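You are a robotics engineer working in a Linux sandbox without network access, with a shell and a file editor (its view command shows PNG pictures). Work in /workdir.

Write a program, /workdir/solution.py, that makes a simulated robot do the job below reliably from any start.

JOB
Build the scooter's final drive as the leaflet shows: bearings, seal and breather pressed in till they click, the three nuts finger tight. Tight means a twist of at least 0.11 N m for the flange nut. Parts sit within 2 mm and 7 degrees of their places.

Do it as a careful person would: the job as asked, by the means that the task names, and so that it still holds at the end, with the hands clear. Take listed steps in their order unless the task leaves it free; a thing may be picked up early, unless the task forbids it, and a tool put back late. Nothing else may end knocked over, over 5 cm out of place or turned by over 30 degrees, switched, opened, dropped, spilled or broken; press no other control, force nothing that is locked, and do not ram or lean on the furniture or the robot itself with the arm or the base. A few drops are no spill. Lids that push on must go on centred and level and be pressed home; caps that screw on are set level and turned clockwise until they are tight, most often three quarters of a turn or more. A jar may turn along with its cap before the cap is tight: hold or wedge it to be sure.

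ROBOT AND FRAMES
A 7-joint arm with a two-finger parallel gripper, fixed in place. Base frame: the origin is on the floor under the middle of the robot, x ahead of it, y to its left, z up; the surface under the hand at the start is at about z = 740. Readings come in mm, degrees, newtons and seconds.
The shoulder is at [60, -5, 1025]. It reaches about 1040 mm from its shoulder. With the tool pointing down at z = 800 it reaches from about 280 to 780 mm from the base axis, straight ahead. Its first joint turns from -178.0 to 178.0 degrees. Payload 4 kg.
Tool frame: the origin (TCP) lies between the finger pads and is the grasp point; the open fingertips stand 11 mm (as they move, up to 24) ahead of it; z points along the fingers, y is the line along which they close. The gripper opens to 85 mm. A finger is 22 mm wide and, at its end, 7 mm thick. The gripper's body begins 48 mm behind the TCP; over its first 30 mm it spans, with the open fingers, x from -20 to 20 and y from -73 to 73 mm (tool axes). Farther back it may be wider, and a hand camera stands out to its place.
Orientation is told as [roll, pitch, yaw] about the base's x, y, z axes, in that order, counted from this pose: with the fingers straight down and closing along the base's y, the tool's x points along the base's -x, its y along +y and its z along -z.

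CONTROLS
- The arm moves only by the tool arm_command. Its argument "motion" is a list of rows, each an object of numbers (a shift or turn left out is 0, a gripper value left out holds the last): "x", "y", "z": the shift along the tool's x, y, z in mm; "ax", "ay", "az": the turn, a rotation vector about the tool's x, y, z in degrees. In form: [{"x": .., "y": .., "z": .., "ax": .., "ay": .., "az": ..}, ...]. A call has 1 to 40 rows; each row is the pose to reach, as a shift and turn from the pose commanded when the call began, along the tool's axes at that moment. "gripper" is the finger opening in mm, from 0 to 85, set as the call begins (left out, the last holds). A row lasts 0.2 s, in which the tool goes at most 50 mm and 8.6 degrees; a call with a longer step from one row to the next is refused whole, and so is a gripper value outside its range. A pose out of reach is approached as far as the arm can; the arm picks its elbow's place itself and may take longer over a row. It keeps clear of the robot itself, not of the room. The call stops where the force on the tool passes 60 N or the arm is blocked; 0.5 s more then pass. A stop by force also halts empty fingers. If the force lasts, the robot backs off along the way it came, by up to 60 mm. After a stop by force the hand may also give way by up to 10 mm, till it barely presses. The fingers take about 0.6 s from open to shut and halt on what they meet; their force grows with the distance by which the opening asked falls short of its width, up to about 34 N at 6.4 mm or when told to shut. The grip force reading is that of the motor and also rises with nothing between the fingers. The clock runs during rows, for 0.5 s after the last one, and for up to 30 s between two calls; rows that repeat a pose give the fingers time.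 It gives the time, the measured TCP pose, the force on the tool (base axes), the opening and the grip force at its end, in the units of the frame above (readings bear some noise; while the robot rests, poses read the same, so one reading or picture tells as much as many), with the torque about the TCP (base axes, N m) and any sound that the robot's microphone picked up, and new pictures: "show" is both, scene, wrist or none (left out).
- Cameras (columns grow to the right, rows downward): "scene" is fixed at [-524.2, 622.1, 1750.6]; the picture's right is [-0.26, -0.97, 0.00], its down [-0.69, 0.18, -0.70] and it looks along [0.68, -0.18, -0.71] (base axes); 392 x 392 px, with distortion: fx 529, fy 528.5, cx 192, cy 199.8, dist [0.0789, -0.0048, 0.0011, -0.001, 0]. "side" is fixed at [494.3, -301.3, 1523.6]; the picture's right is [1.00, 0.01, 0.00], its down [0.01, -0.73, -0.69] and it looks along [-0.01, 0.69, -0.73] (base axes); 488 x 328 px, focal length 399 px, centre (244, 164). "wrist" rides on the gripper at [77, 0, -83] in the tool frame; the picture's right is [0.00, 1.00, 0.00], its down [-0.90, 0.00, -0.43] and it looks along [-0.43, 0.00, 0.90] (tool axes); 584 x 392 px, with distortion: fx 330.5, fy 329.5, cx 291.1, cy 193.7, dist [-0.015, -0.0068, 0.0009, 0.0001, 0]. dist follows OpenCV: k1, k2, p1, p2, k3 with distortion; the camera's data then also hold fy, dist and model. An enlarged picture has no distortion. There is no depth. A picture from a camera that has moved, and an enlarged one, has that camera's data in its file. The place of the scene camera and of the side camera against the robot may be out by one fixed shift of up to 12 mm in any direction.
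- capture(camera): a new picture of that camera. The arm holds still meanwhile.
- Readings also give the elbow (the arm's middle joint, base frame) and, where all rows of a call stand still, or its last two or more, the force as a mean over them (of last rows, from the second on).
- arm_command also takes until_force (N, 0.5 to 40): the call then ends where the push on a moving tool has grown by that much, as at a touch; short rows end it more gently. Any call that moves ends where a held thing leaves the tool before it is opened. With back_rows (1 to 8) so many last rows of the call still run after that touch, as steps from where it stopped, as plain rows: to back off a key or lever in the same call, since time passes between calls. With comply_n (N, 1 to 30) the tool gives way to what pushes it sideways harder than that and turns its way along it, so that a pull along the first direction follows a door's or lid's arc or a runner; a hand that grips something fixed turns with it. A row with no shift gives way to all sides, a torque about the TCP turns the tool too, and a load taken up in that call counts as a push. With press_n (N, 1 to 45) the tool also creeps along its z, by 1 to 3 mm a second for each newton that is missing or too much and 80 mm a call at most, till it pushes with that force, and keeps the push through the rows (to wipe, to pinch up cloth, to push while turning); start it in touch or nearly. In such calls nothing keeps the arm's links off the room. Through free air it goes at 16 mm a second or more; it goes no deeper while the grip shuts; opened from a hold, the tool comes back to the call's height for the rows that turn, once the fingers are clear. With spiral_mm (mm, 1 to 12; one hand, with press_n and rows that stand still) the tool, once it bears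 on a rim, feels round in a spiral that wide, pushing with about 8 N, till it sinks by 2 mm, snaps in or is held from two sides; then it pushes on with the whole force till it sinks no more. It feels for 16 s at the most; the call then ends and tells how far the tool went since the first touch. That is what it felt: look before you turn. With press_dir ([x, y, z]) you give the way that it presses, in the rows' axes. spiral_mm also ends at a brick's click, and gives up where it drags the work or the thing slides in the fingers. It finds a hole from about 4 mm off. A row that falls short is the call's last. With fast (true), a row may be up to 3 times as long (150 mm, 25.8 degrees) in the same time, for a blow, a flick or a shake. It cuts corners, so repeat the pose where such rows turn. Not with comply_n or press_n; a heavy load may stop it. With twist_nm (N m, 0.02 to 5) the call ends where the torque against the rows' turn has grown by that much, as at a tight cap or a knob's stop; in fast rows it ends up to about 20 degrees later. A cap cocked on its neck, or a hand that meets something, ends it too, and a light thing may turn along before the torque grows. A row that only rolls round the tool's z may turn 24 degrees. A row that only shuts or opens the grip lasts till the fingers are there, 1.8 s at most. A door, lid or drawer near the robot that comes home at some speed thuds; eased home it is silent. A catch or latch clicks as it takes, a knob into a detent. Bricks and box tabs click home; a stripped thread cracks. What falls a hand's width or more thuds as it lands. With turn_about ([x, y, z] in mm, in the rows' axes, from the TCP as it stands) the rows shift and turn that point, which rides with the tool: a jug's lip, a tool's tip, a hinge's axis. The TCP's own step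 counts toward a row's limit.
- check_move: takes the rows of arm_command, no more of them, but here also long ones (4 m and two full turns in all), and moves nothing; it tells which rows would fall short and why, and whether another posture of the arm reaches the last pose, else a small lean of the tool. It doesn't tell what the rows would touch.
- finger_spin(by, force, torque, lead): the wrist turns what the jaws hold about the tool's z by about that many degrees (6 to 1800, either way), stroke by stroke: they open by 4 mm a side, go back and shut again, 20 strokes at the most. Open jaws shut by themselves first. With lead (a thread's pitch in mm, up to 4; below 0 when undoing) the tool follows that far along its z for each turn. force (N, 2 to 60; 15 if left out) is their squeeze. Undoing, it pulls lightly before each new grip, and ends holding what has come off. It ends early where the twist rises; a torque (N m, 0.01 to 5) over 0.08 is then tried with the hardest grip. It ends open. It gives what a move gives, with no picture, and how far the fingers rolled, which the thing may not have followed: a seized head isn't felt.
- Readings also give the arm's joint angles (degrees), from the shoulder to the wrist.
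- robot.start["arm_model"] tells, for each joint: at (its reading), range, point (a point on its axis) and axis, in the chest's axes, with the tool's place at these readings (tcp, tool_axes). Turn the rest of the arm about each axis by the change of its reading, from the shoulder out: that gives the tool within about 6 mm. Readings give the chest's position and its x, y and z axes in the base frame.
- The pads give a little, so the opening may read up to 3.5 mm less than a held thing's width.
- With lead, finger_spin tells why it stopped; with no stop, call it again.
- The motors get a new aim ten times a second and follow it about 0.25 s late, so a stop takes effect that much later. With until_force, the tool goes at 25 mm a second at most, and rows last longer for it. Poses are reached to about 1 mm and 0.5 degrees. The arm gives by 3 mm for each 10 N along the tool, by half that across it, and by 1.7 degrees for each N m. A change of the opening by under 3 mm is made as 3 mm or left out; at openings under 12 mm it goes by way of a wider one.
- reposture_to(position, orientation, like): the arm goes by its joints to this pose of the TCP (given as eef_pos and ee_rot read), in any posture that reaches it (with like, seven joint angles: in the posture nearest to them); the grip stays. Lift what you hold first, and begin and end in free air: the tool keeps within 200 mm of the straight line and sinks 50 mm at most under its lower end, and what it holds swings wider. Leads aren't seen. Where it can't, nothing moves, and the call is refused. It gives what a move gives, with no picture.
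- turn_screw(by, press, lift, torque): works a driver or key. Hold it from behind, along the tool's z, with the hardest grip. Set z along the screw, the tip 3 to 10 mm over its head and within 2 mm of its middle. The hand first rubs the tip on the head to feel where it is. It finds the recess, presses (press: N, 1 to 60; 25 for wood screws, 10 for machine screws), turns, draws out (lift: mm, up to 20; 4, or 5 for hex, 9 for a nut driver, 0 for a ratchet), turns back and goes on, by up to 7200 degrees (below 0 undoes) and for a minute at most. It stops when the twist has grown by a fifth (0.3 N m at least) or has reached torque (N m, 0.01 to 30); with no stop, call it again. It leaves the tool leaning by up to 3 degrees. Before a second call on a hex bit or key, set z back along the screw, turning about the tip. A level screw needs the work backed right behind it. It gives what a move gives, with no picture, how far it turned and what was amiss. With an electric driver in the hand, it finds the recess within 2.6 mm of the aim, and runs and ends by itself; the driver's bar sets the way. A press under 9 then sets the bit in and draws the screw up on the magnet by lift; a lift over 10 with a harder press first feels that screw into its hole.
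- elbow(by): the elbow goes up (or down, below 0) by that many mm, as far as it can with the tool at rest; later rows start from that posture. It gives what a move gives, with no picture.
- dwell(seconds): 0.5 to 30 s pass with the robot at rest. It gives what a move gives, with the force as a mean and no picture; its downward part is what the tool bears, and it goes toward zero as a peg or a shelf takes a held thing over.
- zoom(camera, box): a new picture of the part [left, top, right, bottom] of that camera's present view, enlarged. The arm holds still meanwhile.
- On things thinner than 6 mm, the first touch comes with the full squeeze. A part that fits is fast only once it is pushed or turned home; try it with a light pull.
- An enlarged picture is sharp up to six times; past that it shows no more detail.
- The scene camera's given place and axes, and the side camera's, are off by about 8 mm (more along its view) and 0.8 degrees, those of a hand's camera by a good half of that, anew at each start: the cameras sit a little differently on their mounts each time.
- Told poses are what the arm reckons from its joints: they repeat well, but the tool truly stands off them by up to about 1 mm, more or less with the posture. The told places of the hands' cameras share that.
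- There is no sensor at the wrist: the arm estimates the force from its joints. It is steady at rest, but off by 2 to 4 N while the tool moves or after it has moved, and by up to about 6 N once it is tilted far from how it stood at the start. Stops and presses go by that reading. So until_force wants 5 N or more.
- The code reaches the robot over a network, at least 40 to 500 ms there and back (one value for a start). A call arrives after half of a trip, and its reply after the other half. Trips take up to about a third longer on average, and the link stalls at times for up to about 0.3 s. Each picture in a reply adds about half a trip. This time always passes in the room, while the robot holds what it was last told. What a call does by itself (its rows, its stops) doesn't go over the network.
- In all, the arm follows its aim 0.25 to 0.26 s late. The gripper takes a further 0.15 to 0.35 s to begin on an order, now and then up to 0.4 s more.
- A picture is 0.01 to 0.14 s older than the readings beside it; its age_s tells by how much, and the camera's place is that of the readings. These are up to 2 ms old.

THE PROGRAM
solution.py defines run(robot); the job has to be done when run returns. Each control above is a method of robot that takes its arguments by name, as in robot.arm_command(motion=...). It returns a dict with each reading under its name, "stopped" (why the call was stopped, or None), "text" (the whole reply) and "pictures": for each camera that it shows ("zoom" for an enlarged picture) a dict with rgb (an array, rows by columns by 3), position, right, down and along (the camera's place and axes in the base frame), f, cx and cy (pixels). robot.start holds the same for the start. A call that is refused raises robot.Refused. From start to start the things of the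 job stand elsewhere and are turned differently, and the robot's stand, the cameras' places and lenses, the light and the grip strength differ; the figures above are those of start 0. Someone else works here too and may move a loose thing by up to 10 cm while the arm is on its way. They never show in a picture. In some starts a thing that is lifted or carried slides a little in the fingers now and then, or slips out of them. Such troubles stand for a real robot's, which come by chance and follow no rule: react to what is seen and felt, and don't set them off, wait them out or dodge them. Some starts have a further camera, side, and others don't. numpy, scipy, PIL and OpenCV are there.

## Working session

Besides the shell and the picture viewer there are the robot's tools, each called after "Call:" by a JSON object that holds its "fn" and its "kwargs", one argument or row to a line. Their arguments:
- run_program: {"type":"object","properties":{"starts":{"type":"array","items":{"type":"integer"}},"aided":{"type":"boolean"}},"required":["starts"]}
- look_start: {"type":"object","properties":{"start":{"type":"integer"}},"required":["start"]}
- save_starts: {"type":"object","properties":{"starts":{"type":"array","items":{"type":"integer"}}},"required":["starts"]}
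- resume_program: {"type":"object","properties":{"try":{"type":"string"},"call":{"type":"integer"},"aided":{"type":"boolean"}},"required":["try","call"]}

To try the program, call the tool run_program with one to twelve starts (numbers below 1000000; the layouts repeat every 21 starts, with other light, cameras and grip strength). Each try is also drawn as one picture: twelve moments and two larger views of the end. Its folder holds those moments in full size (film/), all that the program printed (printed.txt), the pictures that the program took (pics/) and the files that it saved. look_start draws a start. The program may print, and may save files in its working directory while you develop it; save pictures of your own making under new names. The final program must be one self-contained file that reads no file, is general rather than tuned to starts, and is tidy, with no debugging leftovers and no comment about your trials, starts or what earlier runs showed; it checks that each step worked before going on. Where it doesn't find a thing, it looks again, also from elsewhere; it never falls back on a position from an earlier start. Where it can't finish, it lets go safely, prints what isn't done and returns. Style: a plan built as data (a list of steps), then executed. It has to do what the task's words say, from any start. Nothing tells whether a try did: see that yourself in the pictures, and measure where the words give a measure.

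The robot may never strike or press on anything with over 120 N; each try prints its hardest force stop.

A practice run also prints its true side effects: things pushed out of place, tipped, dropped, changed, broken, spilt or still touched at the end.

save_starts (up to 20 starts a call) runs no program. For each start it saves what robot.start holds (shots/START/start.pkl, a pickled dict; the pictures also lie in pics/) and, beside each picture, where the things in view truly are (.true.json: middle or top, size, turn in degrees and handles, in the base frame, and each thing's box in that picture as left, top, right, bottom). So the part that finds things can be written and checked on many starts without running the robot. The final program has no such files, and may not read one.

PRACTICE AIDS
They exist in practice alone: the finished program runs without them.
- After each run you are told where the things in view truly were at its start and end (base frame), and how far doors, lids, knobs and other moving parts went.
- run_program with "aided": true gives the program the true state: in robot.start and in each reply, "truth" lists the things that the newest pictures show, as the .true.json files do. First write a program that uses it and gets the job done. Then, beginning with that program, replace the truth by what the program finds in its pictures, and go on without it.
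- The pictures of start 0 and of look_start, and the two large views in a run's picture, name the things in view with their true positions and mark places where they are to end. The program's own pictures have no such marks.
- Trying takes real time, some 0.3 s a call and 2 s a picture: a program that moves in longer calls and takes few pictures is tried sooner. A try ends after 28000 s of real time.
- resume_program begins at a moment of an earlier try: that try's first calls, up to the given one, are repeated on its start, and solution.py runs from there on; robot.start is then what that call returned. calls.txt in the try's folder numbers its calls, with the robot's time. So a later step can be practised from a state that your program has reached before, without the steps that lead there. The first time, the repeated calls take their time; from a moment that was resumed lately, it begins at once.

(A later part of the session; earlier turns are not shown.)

```bash
cd /workdir; sed -n 420,830p dev/job.py
```

```text
                grasp = grasp_pose(grip, spot, lean)
                hand, under = part.pose @ grasp, max(24, grasp[2, 3])
                if reachable(hand) and reachable(self.aloft(hand, under)):
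                    room = min(clearance(shifted(hand, rise * UP), grip.width + 9, points) for rise in (3, 30, 80))
                    options.append((min(room, 4) - lean / 12 - strain(hand), grasp, under))
                    if room > 3.5:
                        break
        if not options:
            raise Trouble(f"the {part.kind} is out of reach")
        options.sort(key=lambda option: -option[0])
        if part.shape.period == 360:
            options = options[:30]
            options.sort(key=lambda option: -option[0]
                         - self.plan_placing(step, Part(part.kind, inv(option[1])), option[2])[0])
        return options[0][1:]

    def approach(self, shape, hand):
        """The last poses on the way to a tumbled part: straight down, then along the fingers."""
        before = hand @ pose_of((0, 0, -shape.size - 6))
        return [shifted(before, 60 * UP), shifted(before, 25 * UP), before, (before + hand) / 2, hand]

    def plan_cross_grasp(self, shape, pose):
        """The hand's pose and the width for taking a tumbled part so that it can be turned toward upright."""
        skin = apply(pose, shape.skin)
        points, ground = np.vstack([self.obstacles(pose[:3, 3], 220), skin]), min(skin[:, 2].min(), self.floor + MAT)
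        options = []
        for hand, width, penalty in cross_grasps(shape, pose):
            left = tilt_of(FINGERS_DOWN @ inv(hand) @ pose) - MOST_LEAN
            options.append((-penalty - unrest(left) - lean_of(hand) / 80 - strain(hand), hand, width))
        best = (-np.inf, None, None)
        for merit, hand, width in sorted(options, key=lambda option: -option[0]):
            if merit > best[0]:
                room = min(lowest(hand, width + 9) - ground,
                           *(clearance(step, width + 9, points) for step in self.approach(shape, hand)))
                merit -= np.interp(room, [-20, 0, 1, 3.5], [30, 10, 2.5, 0])
                best = max(best, (merit, hand, width), key=lambda option: option[0])
        if best[1] is None:
            raise Trouble("the fallen part is out of reach")
        return best[1:]

    def plan_setting_down(self, shape, in_hand, width):
        """The hand's pose that has a tumbled part on its old spot, as nearly upright as may be."""
        spot, hanging = self.taken_from[:3, 3], FINGERS_DOWN @ in_hand
        points, hinge, options = self.obstacles(spot, 220), unit(np.cross(hanging[:3, 2], UP)), []
        for lean, yaw in itertools.product(np.linspace(0, min(MOST_LEAN, tilt_of(hanging)), 5), range(0, 360, 15)):
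            hand = pose_of(yaw=yaw) @ nudged(FINGERS_DOWN, [0, 0, 0, *(lean * hinge)])
            foot = apply(hand @ in_hand, shape.skin)[:, 2].min()
            drop = max(0, foot + 2 - lowest(hand, width + 6))
            hand = shifted(hand, spot - (*apply(hand @ in_hand, shape.middle)[:2], foot - drop))
            room = min(clearance(shifted(hand, rise * UP), width + 6, points) for rise in (0, 25, 60))
            options.append((np.interp(room, [0, 1, 4], [-10, -3, 0]) - unrest(tilt_of(hand @ in_hand)) - drop / 12
                            - lean / 80 - strain(hand) - strain(self.aloft(hand, self.under)), hand))
        return max(options, key=lambda option: option[0])[1]

    # ---- handling parts

    def choose(self, step):
        """The part to take next: one that lies on the case, else the farthest."""
        for look_again in (None, self.survey):
            if look_again:
                look_again()
            parts = [part for part in self.loose if part.kind == step.kind]
            if parts:
                return max(parts, key=lambda part: (self.on_case(part), range_of(part.point)))
        raise Trouble(f"no {step.kind} is to be seen")

    def grip(self, kind, width):
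        self.arm.fingers(max(0, width - GRIPS[kind].squeeze))
        if not self.arm.grips(width):
            self.arm.fingers(width + 9)
            raise Trouble(f"the fingers missed the {kind}")
        self.arm.holding = width

    def pick(self, step):
        arm, grip, part = self.arm, GRIPS[step.kind], self.choose(step)
        on_bench = not self.on_case(part)
        self.hover_over(part)
        first = arm.look_at(part.middle, part.size + 20)
        self.locate(part, first, 12, grip.floors if on_bench else ())
        grasp, self.under = self.plan_grasp(step, part)
        rise = min(part.shape.height - grip.tips + 14, 40)
        self.travel(shifted(part.pose @ grasp, rise * UP), gripper=grip.width + 9.0)
        second = arm.look_at(part.middle, part.size + 8)
        self.locate(part, second, 4)
        if on_bench:
            self.settle_floor(part, [first, second])
        goal = part.pose @ grasp
        arm.move(shifted(goal, (rise - 6) * UP), goal, until_force=7)
        if arm.measured[2, 3] > goal[2, 3] + max(2, 1 - grip.tips):
            self.note_bump()
            raise Trouble(f"the fingers met something on their way down to the {part.kind}")
        self.locate(part, arm.look_at(part.middle, part.size + 6), 2)
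        in_hand = inv(arm.pose) @ part.pose
        in_hand[1, 3] -= (in_hand @ grasp)[1, 3]
        self.grip(part.kind, grip.width)
        self.loose.remove(part)
        self.held = Part(part.kind, in_hand)
        if on_bench:
            self.taken_from = part.pose
        arm.lift(14, stride=5)

    def let_go(self):
        """Open the fingers and raise them clear of the part; tell where it was left."""
        grip, part = GRIPS[self.held.kind], Part(self.held.kind, self.arm.pose @ self.held.pose)
        self.held = None
        self.arm.fingers(grip.width + 6)
        self.arm.lift(min(part.shape.height - grip.tips + 14, 40), stride=10)
        return part

    def put_back(self):
        """Set the held part down where it was taken from."""
        yaw = 0.0
        if abs(polar(self.taken_from @ inv(self.held.pose))[3]) > MOST_TWIST:
            yaw = self.best_turn(self.held, self.taken_from, range(0, 360, 15), 0, self.under)[1]
        hand = self.taken_from @ pose_of(yaw=yaw) @ inv(self.held.pose)
        self.travel(shifted(hand, 22 * UP), self.under)
        self.arm.move(shifted(hand, 16 * UP), hand, until_force=6)
        self.loose.append(self.let_go())

    def check_hold(self, view, doubt):
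        """See how the held part sits: it may have slid along the fingers."""
        shape, pose, axes = self.held.shape, view.hand @ self.held.pose, view.hand[:3, :3]
        slides = np.array([(0, y, z) for y in np.linspace(-1.2, 1.2, 7) for z in np.linspace(-6, 6, 31)])
        scores = view.match(shape, pose, slides @ axes.T, 0.25, 300) * (1 - 0.01 * abs(slides[:, 2]))
        pose = fit([view], shape, shifted(pose, axes @ slides[scores.argmax()]),
                   (3 if doubt else 0.2, 1, 3, 0.1, 0.3, 3), axes)
        self.held.pose = inv(view.hand) @ pose

    def sight_stud(self, step, view):
        """The cover has some play on the studs, so a nut is aimed at the stud itself."""
        shape, expected = SHAPES["stud"], self.case @ pose_of(step.place)
        if view.share(shape, expected) > 0.8:
            pose = fit([view], shape, scan(view, shape, expected, 1.5), (1, 1, 0, 0, 0, 0))
            if view.match(shape, pose)[0] > 0.45:
                self.offset = (inv(expected) @ pose)[:3, 3]

    def aim(self, step, doubt=False):
        """Look at the held part and its place together."""
        part = Part(step.kind, self.arm.pose @ self.held.pose)
        view = self.look([part.middle, apply(self.case, step.place)], max(45, part.size))
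        solids, view.solids = view.solids, view.solids[:0]
        self.check_hold(view, doubt)
        view.solids = np.vstack([solids, part.shape.solids_at(view.hand @ self.held.pose)])
        if not self.check_case(view):
            self.find_case_again()
            raise Trouble("the gear case is no longer where it was")
        if step.kind == "nut":
            self.sight_stud(step, view)

    def place_of(self, step, yaw=0.0, height=0.0):
        """The pose of a part that stands so high over its place."""
        return self.case @ pose_of(step.place + self.offset + height * UP, yaw)

    def hand_at(self, step, yaw, height):
        return self.place_of(step, yaw, height) @ inv(self.held.pose)

    def height_of(self, step, pose):
        return (inv(self.place_of(step)) @ pose)[2, 3]

    def lower(self, step, yaw, start):
        """Go down to the release height or to a touch; tell how high over its place the part then is."""
        self.arm.move(self.hand_at(step, yaw, start), self.hand_at(step, yaw, step.release or -3),
                      until_force=step.push)
        return self.height_of(step, self.arm.measured @ self.held.pose)

    def mesh(self, step, yaw, height):
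        """Turn a gear that has come to rest on its mate's teeth till it goes between them."""
        for turn in np.array([1, -2, 3]) * self.held.shape.period / 4:
            if height > 2.5:
                yaw += turn
                height = self.lower(step, yaw, height + 1.5)
        return yaw, height

    def place(self, step):
        """Bring the held part to its place and let it go there."""
        arm, enough = self.arm, max(step.entry - 5, max(step.release, step.rest) + 2.5)
        yaw = self.plan_placing(step, self.held, self.under)[1]
        headroom = 15 if step.kind == "nut" else 0
        self.travel(self.aloft(self.hand_at(step, yaw, 0), self.under + headroom), self.under)
        self.aim(step)
        for attempt in range(4):
            arm.move(self.hand_at(step, yaw, step.entry + 5), stride=20)
            self.aim(step, doubt=attempt > 0)
            height = self.lower(step, yaw, step.entry + 2)
            if step.mate and height < enough:
                yaw, height = self.mesh(step, yaw, height)
            if height < enough:
                arm.move(self.hand_at(step, yaw, height + 0.3))
                self.placed = self.let_go()
                return
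            arm.lift(5, stride=10)
        self.put_back()
        raise Trouble(f"the {step.kind} doesn't go in")

    # ---- checking and finishing

    def measure(self, step, views, highest):
        """The pose, at or straight over its place, in which the pictures show the placed part best."""
        shape = self.placed.shape
        home = self.place_of(step, yaw_of(inv(self.case) @ self.placed.pose))
        shifts = np.outer(np.arange(-1.6, highest, 0.4), UP)
        turns = np.arange(12) * shape.period / 12 if 0 < shape.period < 360 else [0]
        scores = np.array([sum(view.match(shape, home @ pose_of(yaw=turn), shifts, 0.4) for view in views)
                           for turn in turns])
        turn, shift = np.unravel_index(scores.argmax(), scores.shape)
        return fit(views, shape, shifted(home @ pose_of(yaw=turns[turn]), shifts[shift]), (0.7, 0.7, 5, 1, 1, 5))

    def gauge(self, step):
        """Look at the placed part, if in doubt from two sides; tell how far it stands above its final height."""
        part, shape, views = self.placed, self.placed.shape, []
        top, margin = part.point + shape.height * UP, max(40, shape.radius + 12)
        for highest, least in ((step.rest + 4, 0.72), (step.entry + 5, 0.5)):
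            twist = polar(self.arm.pose)[3]
            view = (self.view_from(top, twist - np.copysign(80, twist), CLEAR + 34, margin) if views
                    else self.look(top, margin))
            solids, view.solids = view.solids, np.vstack([view.solids, part.solids])
            self.check_case(view)
            view.solids = solids_of(self.assembly()) if step.kind == "dowel" else solids
            views = [earlier for earlier in views if earlier.share(shape, part.pose) > 0.25] + [view]
            pose = self.measure(step, views, highest)
            height = self.height_of(step, pose)
            seen = np.mean([view.match(shape, pose, blur=0.4)[0] for view in views]) > least * shape.usual
            if seen and height < highest - 2.3:
                part.pose = self.place_of(step, yaw_of(inv(self.case) @ pose), height)
                return height
        self.placed, self.lost_near = None, part.point
        raise Trouble(f"the {step.kind} isn't in its place")

    def push_down(self, height, force=None):
        """Touch the placed part with the fingertips, either side of its bore, and push with the force."""
        arm, part = self.arm, self.placed
        opening = 18.0 if part.shape.solids[:, 2].min() > 7 else 0.0
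        spot, yaw = part.point + (part.shape.height + 24) * UP, hand_angles(arm.pose)[0]
        points = self.obstacles(spot)
        top = max((hand_pose(spot, yaw + turn) for turn in sorted(range(-90, 91, 15), key=abs)),
                  key=lambda pose: min(clearance(pose, opening, points), 1.5) - 0.1 * strain(pose))
        self.travel(shifted(top, 10 * UP), gripper=opening)
        arm.move(shifted(top, -(max(height, 0) + 5) * UP), until_force=9)
        if force:
            arm.press(force)
        arm.move(shifted(top, 13 * UP), gripper=GRIPS[part.kind].width + 8.0)

    def take_up_again(self, step):
        self.loose.append(self.placed)
        self.placed = None
        raise Trouble(f"the {step.kind} doesn't go down")

    def leave(self, step, height):
        """Nothing is to be done to a part that lies in its place."""
        if height > 3:
            self.take_up_again(step)

    def settle(self, step, height):
        """Nudge down a part that has hung up."""
        if height > 1.7:
            self.push_down(height)
            self.leave(step, self.gauge(step))

    def press(self, step, height):
        """Push the part down till it clicks."""
        for force in (30, 40, 45):
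            if not self.arm.clicked or height > 1.2:
                self.push_down(height, force)
                height = self.gauge(step)
        if height > (1.2 if self.arm.clicked else 0.5):
            self.take_up_again(step)

    def take_hold_of_nut(self):
        """Put the open fingers round two flats, with the wrist wound back."""
        arm, grip = self.arm, GRIPS["nut"]
        holds = [self.placed.pose @ grasp_pose(grip, spot, 0) for spot in grip.spots]
        hold = max(holds, key=lambda pose: wrap(polar(pose)[3] + 180 - MOST_TWIST))
        arm.move(shifted(hold, 22 * UP), gripper=23.0)
        arm.move(shifted(hold, 14 * UP), hold, until_force=7)
        if arm.measured[2, 3] > hold[2, 3] + 4:
            raise Trouble("the fingers met something on their way down to the nut")

    def run_down(self, angle):
        """Turn the nut by so many degrees, in long strokes with a light grip."""
        arm = self.arm
        while angle > 60:
            if polar(arm.pose)[3] < 0:
                arm.roll(-300, gripper=23.0)
            turn = min(angle, polar(arm.pose)[3] + MOST_TWIST)
            arm.roll(turn, PITCH * turn / 360, gripper=11.0)
            angle -= turn
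        arm.fingers(23)

    def tighten(self):
        """Turn the nut till the twist stops a fresh grip at once; tell whether it came to that."""
        for _ in range(10):
            stopped = self.arm.call("finger_spin", by=200, force=15, torque=0.2, lead=PITCH) or ""
            if "twist" in stopped and abs(self.arm.reply["fingers rolled"]) < 10:
                return True
        return False

    def screw(self, step, height):
        """Run the nut down its stud and tighten it by feel."""
        for _ in range(3):
            if height > 1.9:
                self.take_hold_of_nut()
                self.run_down((min(height, step.rest) - 0.8) / PITCH * 360)
                self.arm.lift(22)
                height = self.gauge(step)
        self.take_hold_of_nut()
        tight = self.tighten()
        self.arm.lift(22)
        self.arm.call("elbow", by=300)
        if self.gauge(step) > 1.2 or not tight:
            raise Trouble("the nut doesn't come tight on the cover")

    # ---- fallen parts

    def bring_back(self, kind, pose):
        """Carry a tumbled part to the spot that it came from, turning it toward upright on the way."""
        arm, shape = self.arm, TUMBLED[kind]
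        self.under = 24 + shape.size
        hand, width = self.plan_cross_grasp(shape, pose)
        start, *way = self.approach(shape, hand)
        self.lean_over(start, gripper=width + 9.0)
        arm.move(*way, until_force=7)
        if norm(arm.measured[:3, 3] - hand[:3, 3]) > 2.5:
            self.note_bump()
            arm.lift(1.5)
        self.grip(kind, width)
        in_hand = inv(arm.pose) @ pose
        try:
            arm.lift(14, stride=5)
            goal = self.plan_setting_down(shape, in_hand, width)
            self.lean_over(shifted(goal, 25 * UP))
            arm.move(shifted(goal, 16 * UP), shifted(goal, -2.5 * UP), until_force=6)
            arm.fingers(width + 6)
            arm.lift(30, stride=10)
        finally:
            arm.holding, self.lost_near = None, apply(arm.pose @ in_hand, shape.middle)

    def seek(self, step):
        """Look for a fallen part, close by and then farther round. Tell False if it had to be moved."""
        point, pose = self.lost_near * (1, 1, 0) + (self.floor + 15) * UP, None
        if step.kind in TUMBLED:
            spots = [point, *(point + 180 * heading(bearing_of(point) + np.array([0, 60, -60, 120, -120, 180])))]
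            poses = (self.find_fallen(step.kind, spot) for spot in spots if 330 < range_of(spot) < 950)
            pose = next((pose for pose in poses if pose is not None), None)
        self.lost_near = None
        if pose is None:
            self.take_stock(self.views_over(point))
            return True
        part, offset = Part(step.kind, pose_of(pose[:3, 3])), (inv(self.place_of(step)) @ pose)[:3, 3]
        if tilt_of(pose) < 8 and norm(offset[:2]) < 2 and offset[2] < step.entry:
            self.placed = part
        elif tilt_of(pose) < 5 and part.point[2] < self.floor + MAT + 3 and not self.on_case(part):
            self.loose.append(part)
        else:
            self.lost_near = part.point
            self.bring_back(step.kind, pose)
        return self.lost_near is None

    # ---- the steps

    def get_clear(self):
        """Rise after a mishap, and note where a part has fallen."""
        if self.held and not self.arm.holding:
            self.held, self.lost_near = None, self.arm.pose[:3, 3]
        if not self.held and self.arm.reply["gripper_force"] > 2:
            self.arm.fingers(min(self.arm.opening + 8, 85))
        self.travel(self.aloft(self.arm.pose, self.under), self.under)

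    def do(self, step):
        """Fit one part and see that it sits. After a mishap the step is taken up from where it stands."""
        self.offset, self.arm.clicked, mishap = np.zeros(3), False, None
        for _ in range(TRIES):
            try:
                if mishap:
                    self.get_clear()
                if self.lost_near is not None and not self.seek(step):
                    continue
                if not (self.held or self.placed):
                    self.pick(step)
                if self.held:
                    self.place(step)
                getattr(self, step.finish)(step, self.gauge(step))
            except Trouble as trouble:
                mishap = trouble
            else:
                yaw = yaw_of(inv(self.case) @ self.placed.pose)
                self.built[step.name], self.placed = Part(step.kind, pose_of(step.place, yaw)), None
                return
        raise mishap

    def withdraw(self):
        """Set down what is still held and raise the hand clear."""
        try:
            if self.arm.holding:
                self.put_back()
            if self.case is not None:
                self.get_clear()
                self.travel(self.station(bearing_of(self.case[:3, 3])))
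        except Trouble as trouble:
            print(f"The hand could not withdraw: {trouble}.")


def run(robot):
    job = Job(robot)
    try:
        job.get_ready()
        for step in PLAN:
            job.do(step)
    except Trouble as trouble:
        left = ", ".join(step.name for step in PLAN if step.name not in job.built)
        print(f"Stopped because {trouble}. Not done: {left}.")
    job.withdraw()
```

```bash
cd /workdir; sed -n 1,380p dev/vision.py
```

```text
import itertools

import cv2
import numpy as np
from numpy.linalg import inv, norm
from scipy.spatial.transform import Rotation

# ---------------------------------------------------------------- poses (4 x 4, mm, degrees)

UP = np.array([0.0, 0.0, 1.0])
FINGERS_DOWN = np.diag([-1.0, 1.0, -1.0, 1.0])


def pose_of(position=(0, 0, 0), yaw=0.0, pitch=0.0, roll=0.0):
    pose = np.eye(4)
    pose[:3, :3] = Rotation.from_euler("xyz", [roll, pitch, yaw], degrees=True).as_matrix()
    pose[:3, 3] = position
    return pose


def hand_pose(position, yaw, pitch=0.0, roll=0.0):
    return pose_of(position, yaw, pitch, roll) @ FINGERS_DOWN


def hand_angles(pose):
    """Yaw, pitch and roll of the hand."""
    return Rotation.from_matrix((pose @ FINGERS_DOWN)[:3, :3]).as_euler("xyz", degrees=True)[::-1]


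def apply(pose, points):
    return np.asarray(points, float) @ pose[:3, :3].T + pose[:3, 3]


def shifted(pose, shift):
    return pose_of(shift) @ pose


def nudged(pose, step):
    """The pose shifted by step[:3] and turned about its own origin by step[3:], in outer axes."""
    out = shifted(pose, step[:3])
    out[:3, :3] = Rotation.from_rotvec(step[3:], degrees=True).as_matrix() @ pose[:3, :3]
    return out


def yaw_of(pose):
    return np.degrees(np.arctan2(pose[1, 0], pose[0, 0]))


def tilt_of(pose):
    return np.degrees(np.arccos(np.clip(pose[2, 2], -1, 1)))


def wrap(angle, period=360.0):
    return (angle + period / 2) % period - period / 2


def heading(angle):
    angle = np.radians(angle)
    return np.stack([np.cos(angle), np.sin(angle), 0 * angle], -1)


def unit(vectors):
    return vectors / np.maximum(norm(vectors, axis=-1, keepdims=True), 1e-9)


# ---------------------------------------------------------------- what the parts look like
# An edge is a row (point, tangent); a solid is an upright tube (x, y, inner r, outer r, foot, top).

def loop(corners, z, spacing=2.0):
    """Edge points along a closed polygon at height z."""
    corners = np.asarray(corners, float)[:, :2]
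    sides = np.roll(corners, -1, 0) - corners
    ends = np.cumsum(norm(sides, axis=1))
    count = max(20, int(ends[-1] / spacing))
    way = (np.arange(count) + 0.5) * ends[-1] / count
    side = np.searchsorted(ends, way)
    along = unit(sides[side])
    points = corners[side] + sides[side] - along * (ends[side] - way)[:, None]
    return np.column_stack([points, np.full(count, z), along, np.zeros(count)])


def ring(radius, z, centre=(0, 0)):
    return loop(radius * heading(np.arange(0, 360, 2.0))[:, :2] + centre, z)


def teeth(count, z):
    """The outline of a module 2 gear with a tooth on its x axis."""
    flank = [(-2.5, 1.9), (-1.0, 1.72), (0.0, 1.42), (1.0, 1.0), (2.0, 0.45)]
    if count < 20:
        flank = [(-2.5, 1.3), (-1.0, 1.5), (0.0, 1.42), (1.0, 1.05), (2.0, 0.4)]
    profile = [(r, -w) for r, w in flank] + flank[::-1]
    return loop([(count + r) * heading(360 * k / count + np.degrees(w / (count + r)))
                 for k in range(count) for r, w in profile], z, 1.3)


SHAFT_X = {"input": -42.0, "counter": -2.0, "output": 42.0}
STUDS = [(-74.0, 0.0), (64.0, 41.0), (64.0, -41.0)]
DOWEL_HOLES = [(-24.0, 37.0), (10.0, -43.0)]
NIPPLE = (-36.0, 0.0)
LOBES = np.array([(-42.0, 28.0), (-2.0, 40.5), (42.0, 44.0)])
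NORMALS = heading(np.arange(0, 360, 2.0))[:, :2]
SUPPORT = NORMALS[:, :1] * LOBES[:, 0] + LOBES[:, 1]


def housing(inset, z, spacing=2.5):
    """The outline shared by case, gasket and cover, drawn in by inset."""
    lobe = LOBES[SUPPORT.argmax(1)]
    return loop(NORMALS * (lobe[:, 1:] - inset) + lobe[:, :1] * (1, 0), z, spacing)


def depth_in_housing(edges):
    return (SUPPORT.max(1) - edges[:, :2] @ NORMALS.T).min(1)


def flange(z, insets, stud_lug, dowel_lug):
    """Housing outlines with the five lugs on them."""
    lugs = [(c, stud_lug) for c in STUDS] + [(c, dowel_lug) for c in DOWEL_HOLES]
    band = np.vstack([housing(inset, z) for inset in insets])
    free = np.all([norm(band[:, :2] - c, axis=1) > r for c, r in lugs], 0)
    bows = np.vstack([ring(r, z, c) for c, r in lugs])
    return np.vstack([band[free], bows[depth_in_housing(bows) < insets[0]]])


def tubes(*sections, at=((0, 0),)):
    return [(*centre, *section) for centre in at for section in sections]


def blocked(points, eye, solids):
    """Which points are hidden from the eye by upright solids."""
    if not len(solids) or not len(points):
        return np.zeros(len(points), bool)
    sight = unit(eye - points)
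    sight[:, 2] = np.copysign(np.maximum(abs(sight[:, 2]), 0.01), sight[:, 2])
    ways = (np.array([solids[:, 4].min(), solids[:, 5].max()]) - points[:, 2:]) / sight[:, 2:]
    swept = np.vstack([points[:, :2], points[:, :2] + sight[:, :2] * np.maximum(ways.max(1), 0)[:, None]])
    solids = solids[((solids[:, :2] + solids[:, 3:4] > swept.min(0))
                     & (solids[:, :2] - solids[:, 3:4] < swept.max(0))).all(1)]
    foot, top = ((solids[:, level] - points[:, 2:]) / sight[:, 2:] for level in (4, 5))
    enter, leave = np.maximum(np.minimum(foot, top), 0.55), np.maximum(foot, top)
    start, slope = points[:, None, :2] - solids[:, :2], sight[:, None, :2]
    nearest = -(start * slope).sum(2) / np.maximum((slope * slope).sum(2), 1e-9)
    first, last, least = (norm(start + slope * way[..., None], axis=2)
                          for way in (enter, leave, np.clip(nearest, enter, leave)))
    return ((leave > enter) & (least < solids[:, 3] - 0.05)
            & (np.maximum(first, last) > solids[:, 2] + 0.05)).any(1)


class Shape:
    """Sharp edges, solids, smooth barrels (solids seen by their outline) and a patch of colour.

    period is the turn after which the shape looks the same again, 0 for a round one."""

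    def __init__(self, edges, solids, colour, patch, barrels=(), period=0.0, usual=0.9):
        self.edges = np.vstack(edges)
        self.barrels = np.array(barrels, float).reshape(-1, 6)
        self.solids = np.vstack([np.array(solids, float).reshape(-1, 6), self.barrels])
        self.colour, self.patch, self.period, self.usual = colour, patch[:, :3], period, usual
        self.height = self.solids[:, 5].max()
        self.radius = (norm(self.solids[:, :2], axis=1) + self.solids[:, 3]).max()
        skin = np.vstack([self.edges[:, :3]] + [
            radius * heading(np.arange(0, 360, min(90, 170 / radius))) + (x, y, z)
            for x, y, _, radius, foot, top in self.solids for z in np.arange(top, foot, -10)])
        self.skin = skin[np.unique(np.round(skin / 3), axis=0, return_index=True)[1]]

    def solids_at(self, pose):
        out = self.solids.copy()
        middle = apply(pose, np.column_stack([out[:, :2], out[:, 4:].mean(1)]))
        out[:, 4:] += (middle[:, 2] - out[:, 4:].mean(1))[:, None]
        out[:, :2] = middle[:, :2]
        return out

    def outline(self, pose, eye):
        """Points and tangents of the edges that face the eye."""
        eye = apply(inv(pose), eye)
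        edges = [self.edges]
        for x, y, _, radius, foot, top in self.barrels:
            sight = eye[:2] - (x, y)
            if norm(sight) > 2.5 * radius:
                z = np.arange(foot + 1, top - 0.5, 2.0)
                for sign in (1, -1):
                    angle = np.degrees(np.arctan2(sight[1], sight[0])
                                       + sign * np.arccos(radius / norm(sight)))
                    points = radius * heading(angle) + (x, y, 0) + np.outer(z, UP)
                    edges.append(np.hstack([points, np.tile(UP, (len(z), 1))]))
        edges = np.vstack(edges)
        edges = edges[~blocked(edges[:, :3], eye, self.solids)]
        return apply(pose, edges[:, :3]), edges[:, 3:] @ pose[:3, :3].T


def gear(count, hub, colour):
    return Shape([teeth(count, 10), ring(count - 6.15, 10), ring(11.4, hub - 0.3), ring(8.65, hub),
                  ring(7.65, hub - 1)],
                 tubes((count - 6.15, count - 2.5, 0, 10), (count - 2.5, count + 2, 0, 0.1),
                       (7.65, count - 2.5, 0, 7), (7.65, 11.4, 0, hub - 1)),
                 colour, ring(count - 4.3, 10), period=360 / count, usual=0.75)


def lugs(stud, dowel):
    return tubes(stud, at=STUDS) + tubes(dowel, at=DOWEL_HOLES)


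def slab(inset, foot, top):
    return [(x, 0, 0, np.interp(x, *LOBES.T) - inset, foot, top) for x in np.linspace(-42, 42, 9)]


def leaflet():
    """An A3 board that leans back along x from its foot."""
    slant = pose_of((0, 0, 5), pitch=-60)
    border = loop([(0, -210), (0, 210), (297, 210), (297, -210)], 0, 6)
    border = np.hstack([apply(slant, border[:, :3]), border[:, 3:] @ slant[:3, :3].T])
    shape = Shape([border], tubes((0, 1, 0, 1), at=[(0, 210)]), "steel", border, period=360)
    shape.skin = apply(slant, np.stack(np.meshgrid(range(0, 300, 8), range(-210, 211, 10), 0), -1).reshape(-1, 3))
    return shape


SEATS = [(x, 0.0) for x in SHAFT_X.values()]
SHAPES = {
    "leaflet": leaflet(),
    "case": Shape(
        [flange(28, (0, 6), 10, 8.5), loop([(-100, -65), (100, -65), (100, 65), (-100, 65)], 11.2, 6)]
        + [ring(r, 23.1, c) for c in SEATS for r in (17.65, 19.9)]
        + [ring(4.25, 28, c) for c in DOWEL_HOLES] + [ring(3, 86, c) for c in STUDS],
        tubes((0, 3, 11, 28), at=housing(3, 0, 5)[:, :2]) + tubes((17.65, 19.9, 11, 23.1), at=SEATS)
        + lugs((0, 10, 11, 28), (4.25, 8.5, 11, 28)) + slab(0, 11, 16),
        "steel", housing(3, 28), barrels=tubes((0, 4, 28, 85), at=STUDS), period=360),
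    "bearing": Shape(
        [ring(17.45, 10.1), ring(17.45, 1.2), ring(14.6, 10.8), ring(10.3, 10.8), ring(7.7, 10.4)],
        tubes((7.7, 17.45, 0, 10.1), (8.5, 16.5, 0, 11)), "warm", ring(12.5, 10.6)),
    "countershaft": Shape(
        [teeth(12, 24.5), ring(5.35, 50.5), ring(7.35, 48.5)],
        tubes((0, 7.35, 0, 12), (0, 10, 12, 24.5), (0, 5.35, 48.5, 50.5)), "dark", ring(3, 50.5),
        barrels=tubes((0, 7.35, 24.5, 48.5)), period=30, usual=0.55),
    "output shaft": Shape(
        [ring(9.5, 13), ring(5.35, 80.5), ring(7.35, 78.5), ring(7.35, 13)],
        tubes((0, 7.35, 0, 10.5), (0, 9.5, 10.5, 13), (0, 5.35, 78.5, 80.5)), "steel", ring(3, 80.5),
        barrels=tubes((0, 7.35, 13, 78.5)), usual=0.75),
    "input shaft": Shape(
        [teeth(12, 35), ring(5.35, 50), ring(7.35, 48)],
        tubes((0, 7.35, 0, 10), (0, 9.25, 10, 22), (0, 10, 22, 35), (0, 5.35, 48, 50)),
        "warm", ring(3, 50), barrels=tubes((0, 7.35, 35, 48)), period=30, usual=0.65),
    "large gear": gear(32, 20, "dark"),
    "small gear": gear(28, 16, "steel"),
    "collar": Shape(
        [ring(10.95, 8.5), ring(10.95, 0.5), ring(8.32, 9), ring(7.7, 8.2), ring(7.7, 0.8)],
        tubes((7.7, 10.95, 0, 8.2), (8.32, 10.5, 0, 9)), "warm", ring(9.7, 9)),
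    "washer": Shape(
        [ring(13.9, 1.8), ring(7.7, 2)], tubes((7.7, 13.9, 0, 2)), "steel", ring(11, 2)),
    "dowel": Shape(
        [ring(2.8, 22), ring(4, 20.7), ring(4, 1.2)], tubes((0, 2.8, 0, 22)), "steel", ring(1.3, 22),
        barrels=tubes((0, 4, 1, 20.7)), usual=0.75),
    "gasket": Shape(
        [flange(1.5, (0, 6), 10, 8.5)] + [ring(4.8, 1.5, c) for c in STUDS + DOWEL_HOLES],
        tubes((0, 3, 0, 1.5), at=housing(3, 0, 5)[:, :2]) + lugs((4.8, 10, 0, 1.5), (4.8, 8.5, 0, 1.5)),
        "green", housing(3, 1.5), period=360),
    "cover": Shape(
        [flange(42.5, (2,), 9.5, 0), ring(9.5, 60), ring(11, 58.5), ring(17.8, 45.6, SEATS[2]),
         ring(15.05, 45.8, SEATS[2]), ring(7.85, 42.3, SEATS[2]), ring(3.8, 50.3, NIPPLE)]
        + [ring(4.7, 42.5, c) for c in STUDS],
        slab(2, 0, 42.5) + slab(0, 0, 12) + lugs((4.7, 9.5, 0, 42.5), (4.5, 8.5, 0, 12))
        + tubes((0, 11, 42.5, 58.5), (0, 9.5, 42.5, 60)) + tubes((0, 3.8, 42.5, 50.3), at=[NIPPLE])
        + tubes((14.3, 17.8, 42.5, 45.6), at=SEATS[2:]),
        "steel", housing(9, 42.5), period=360),
    "nut": Shape(
        [loop(8 * heading(np.arange(0, 360, 60)), 11.9, 1.2), ring(4.4, 12), ring(9, 1.5)],
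        tubes((4.4, 7.2, 0, 12), (4.4, 9, 0, 1.5)), "warm", ring(5.8, 12), period=60),
    "stud": Shape(
        [ring(2.8, 14), ring(4, 12.8)], tubes((0, 2.8, 0, 14)), "steel", ring(1.3, 14),
        barrels=tubes((0, 4, 0, 12.8))),
    "seal": Shape(
        [ring(14, 7.2), ring(13.9, 0.5), ring(8.7, 8), ring(7.6, 6.9), ring(7.6, 1)],
        tubes((7.6, 14, 0, 6.9), (8.7, 13.5, 0, 8)), "black", ring(11.2, 8)),
    "breather": Shape(
        [ring(5.5, 15), ring(7.5, 13), ring(7.5, 0.3)], tubes((0, 5.5, 0, 15)), "red", ring(3, 15),
        barrels=tubes((0, 7.5, 0, 13))),
}


class Lathed(Shape):
    """A round part as it shows from any side: rings (radius, z) on a stack of tubes."""

    def __init__(self, colour, rings, *sections, two_faced=False):
        height = sum(sections[0][2:]) if two_faced else max(z for _, z in rings)
        edges = [ring(*each) for each in rings] + [ring(radius, height - z) for radius, z in rings if two_faced]
        core = np.vstack([ring((inner + outer) / 2, (foot + top) / 2) for inner, outer, foot, top in sections])
        super().__init__(edges, [], colour, core, barrels=tubes(*sections))
        self.two_faced, self.middle, self.size = two_faced, height / 2 * UP, max(self.radius, height / 2)
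        self.rough, self.variants = self, [np.eye(4)]


class Toothed(Lathed):
    """A gear from any side. It is sought as a rough disc, then tried either way up and at several turns."""

    def __init__(self, count, hub, colour):
        super().__init__(colour, [(count - 6.15, 10), (11.4, hub - 0.3), (8.65, hub), (7.9, 0)],
                         (count - 6.15, count + 1.5, 0, 10), (7.9, count - 6.15, 0, 7), (7.9, 11.4, 7, hub - 0.3))
        self.edges = np.vstack([self.edges, teeth(count, 0), teeth(count, 10)])
        self.rough = Lathed(colour, [(count, 0), (7.9, 0)], (7.9, count, 0, 10), two_faced=True)
        self.variants = [pose_of(5 * UP, 360 / count * turn / 5, pitch) @ pose_of(-5 * UP)
                         for pitch in (0, 180) for turn in range(5)]


TUMBLED = {
    "bearing": Lathed("warm", [(17.45, 0.6), (14.6, 0.3), (10.3, 0.3), (7.7, 0.6)], (7.7, 17.45, 0.6, 10.4),
                      two_faced=True),
    "seal": Lathed("black", [(14, 0.5), (7.9, 0.5)], (7.9, 14, 0.5, 7.5), two_faced=True),
    "collar": Lathed("warm", [(10.95, 0.4), (7.9, 0.4)], (7.9, 10.95, 0.4, 8.6), two_faced=True),
    "washer": Lathed("steel", [(13.9, 0), (7.7, 0)], (7.7, 13.9, 0, 2), two_faced=True),
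    "large gear": Toothed(32, 20, "dark"),
    "small gear": Toothed(28, 16, "steel"),
    "nut": Lathed("warm", [(9, 0), (9, 1.5), (7.5, 12), (4.4, 12), (4.4, 0)], (4.4, 9, 0, 1.5), (4.4, 7.5, 1.5, 12)),
    "breather": Lathed("red", [(7.5, 0), (4, 0), (7.5, 13), (5.5, 15)], (0, 7.5, 0, 13)),
}

# ---------------------------------------------------------------- the hand and its camera

MOUNT = np.array([[0, -0.9026, -0.4305, 77], [1, 0, 0, 0], [0, -0.4305, 0.9026, -84], [0, 0, 0, 1]])


def tip_reach(opening):
    """How far the fingertips stand ahead of the TCP."""
    return float(np.interp(opening, [0, 20, 30, 40, 60, 85], [24, 24, 23.6, 22.6, 18.6, 11]))


def finger_boxes(opening):
    """Boxes round the pad, its backing and the links of the finger on the tool's +y side."""
    inner, tip = opening / 2, tip_reach(opening)
    return np.array([[(-11, inner, tip - 38), (11, inner + 7.5, tip)],
                     [(-11, inner + 7, tip - 45), (11, inner + 15, tip - 8)],
                     [(-19, inner + 6, -48), (19, min(inner + 40, 73), tip - 38)]], float)


def edge_field(image, blur):
    """Doubled-angle edge direction at each pixel; its length goes to 1 on a clear edge."""
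    smooth = cv2.GaussianBlur(image, (0, 0), blur)
    gx, gy = (cv2.Sobel(smooth, -1, *order, scale=0.125) for order in ((1, 0), (0, 1)))
    xx, yy, xy = (gx * gx).sum(2), (gy * gy).sum(2), (gx * gy).sum(2)
    floor = max(4 * float(np.median(xx + yy)), (2.5 / blur) ** 2)
    return np.dstack([xx - yy, 2 * xy]) / (xx + yy + floor)[..., None]


def doubled(tangents):
    """What edge_field reads on an edge with these image tangents."""
    x, y = unit(tangents).T
    return np.stack([y * y - x * x, -2 * x * y], 1)


def sample(image, pixels):
    pixels = np.asarray(pixels, np.float32)
    return cv2.remap(image, pixels[..., 0], pixels[..., 1], cv2.INTER_LINEAR)


def tinted(samples, colour):
    """Which of the RGB samples are of that colour."""
    hue, saturation, value = cv2.cvtColor(np.float32(samples).reshape(1, -1, 3), cv2.COLOR_RGB2HSV)[0].T
    hue = wrap(hue)
    return {"warm": (saturation > 0.22) & (hue > 12) & (hue < 65),
            "red": (saturation > 0.35) & (hue > -25) & (hue < 14),
            "green": (saturation > 0.18) & (hue > 80) & (hue < 170),
            "steel": (saturation < 0.25) & (value > 90),
            "dark": (saturation < 0.3) & (value < 215),
            "black": (saturation < 0.3) & (value < 150)}[colour]


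class View:
    """An undistorted picture of the hand camera, with the poses at which it was taken."""

    def __init__(self, picture, opening, correction):
        axes = np.column_stack([picture[key] for key in ("right", "down", "along")])
        self.told = pose_of(picture["position"])
        self.told[:3, :3] = Rotation.from_matrix(axes).as_matrix()
        self.hand = self.told @ inv(MOUNT)
        self.camera = self.told @ correction
        self.focal, self.centre = picture["f"], np.array([picture["cx"], picture["cy"]])
        self.image = np.asarray(picture["rgb"], np.float32)
        self.smooth = cv2.GaussianBlur(self.image, (0, 0), 0.9)
        self.fingers = [box * (1, side, 1) for box in finger_boxes(opening) for side in (1, -1)]
        self.solids = np.zeros((0, 6))
        self.fields = {}

    @property
```

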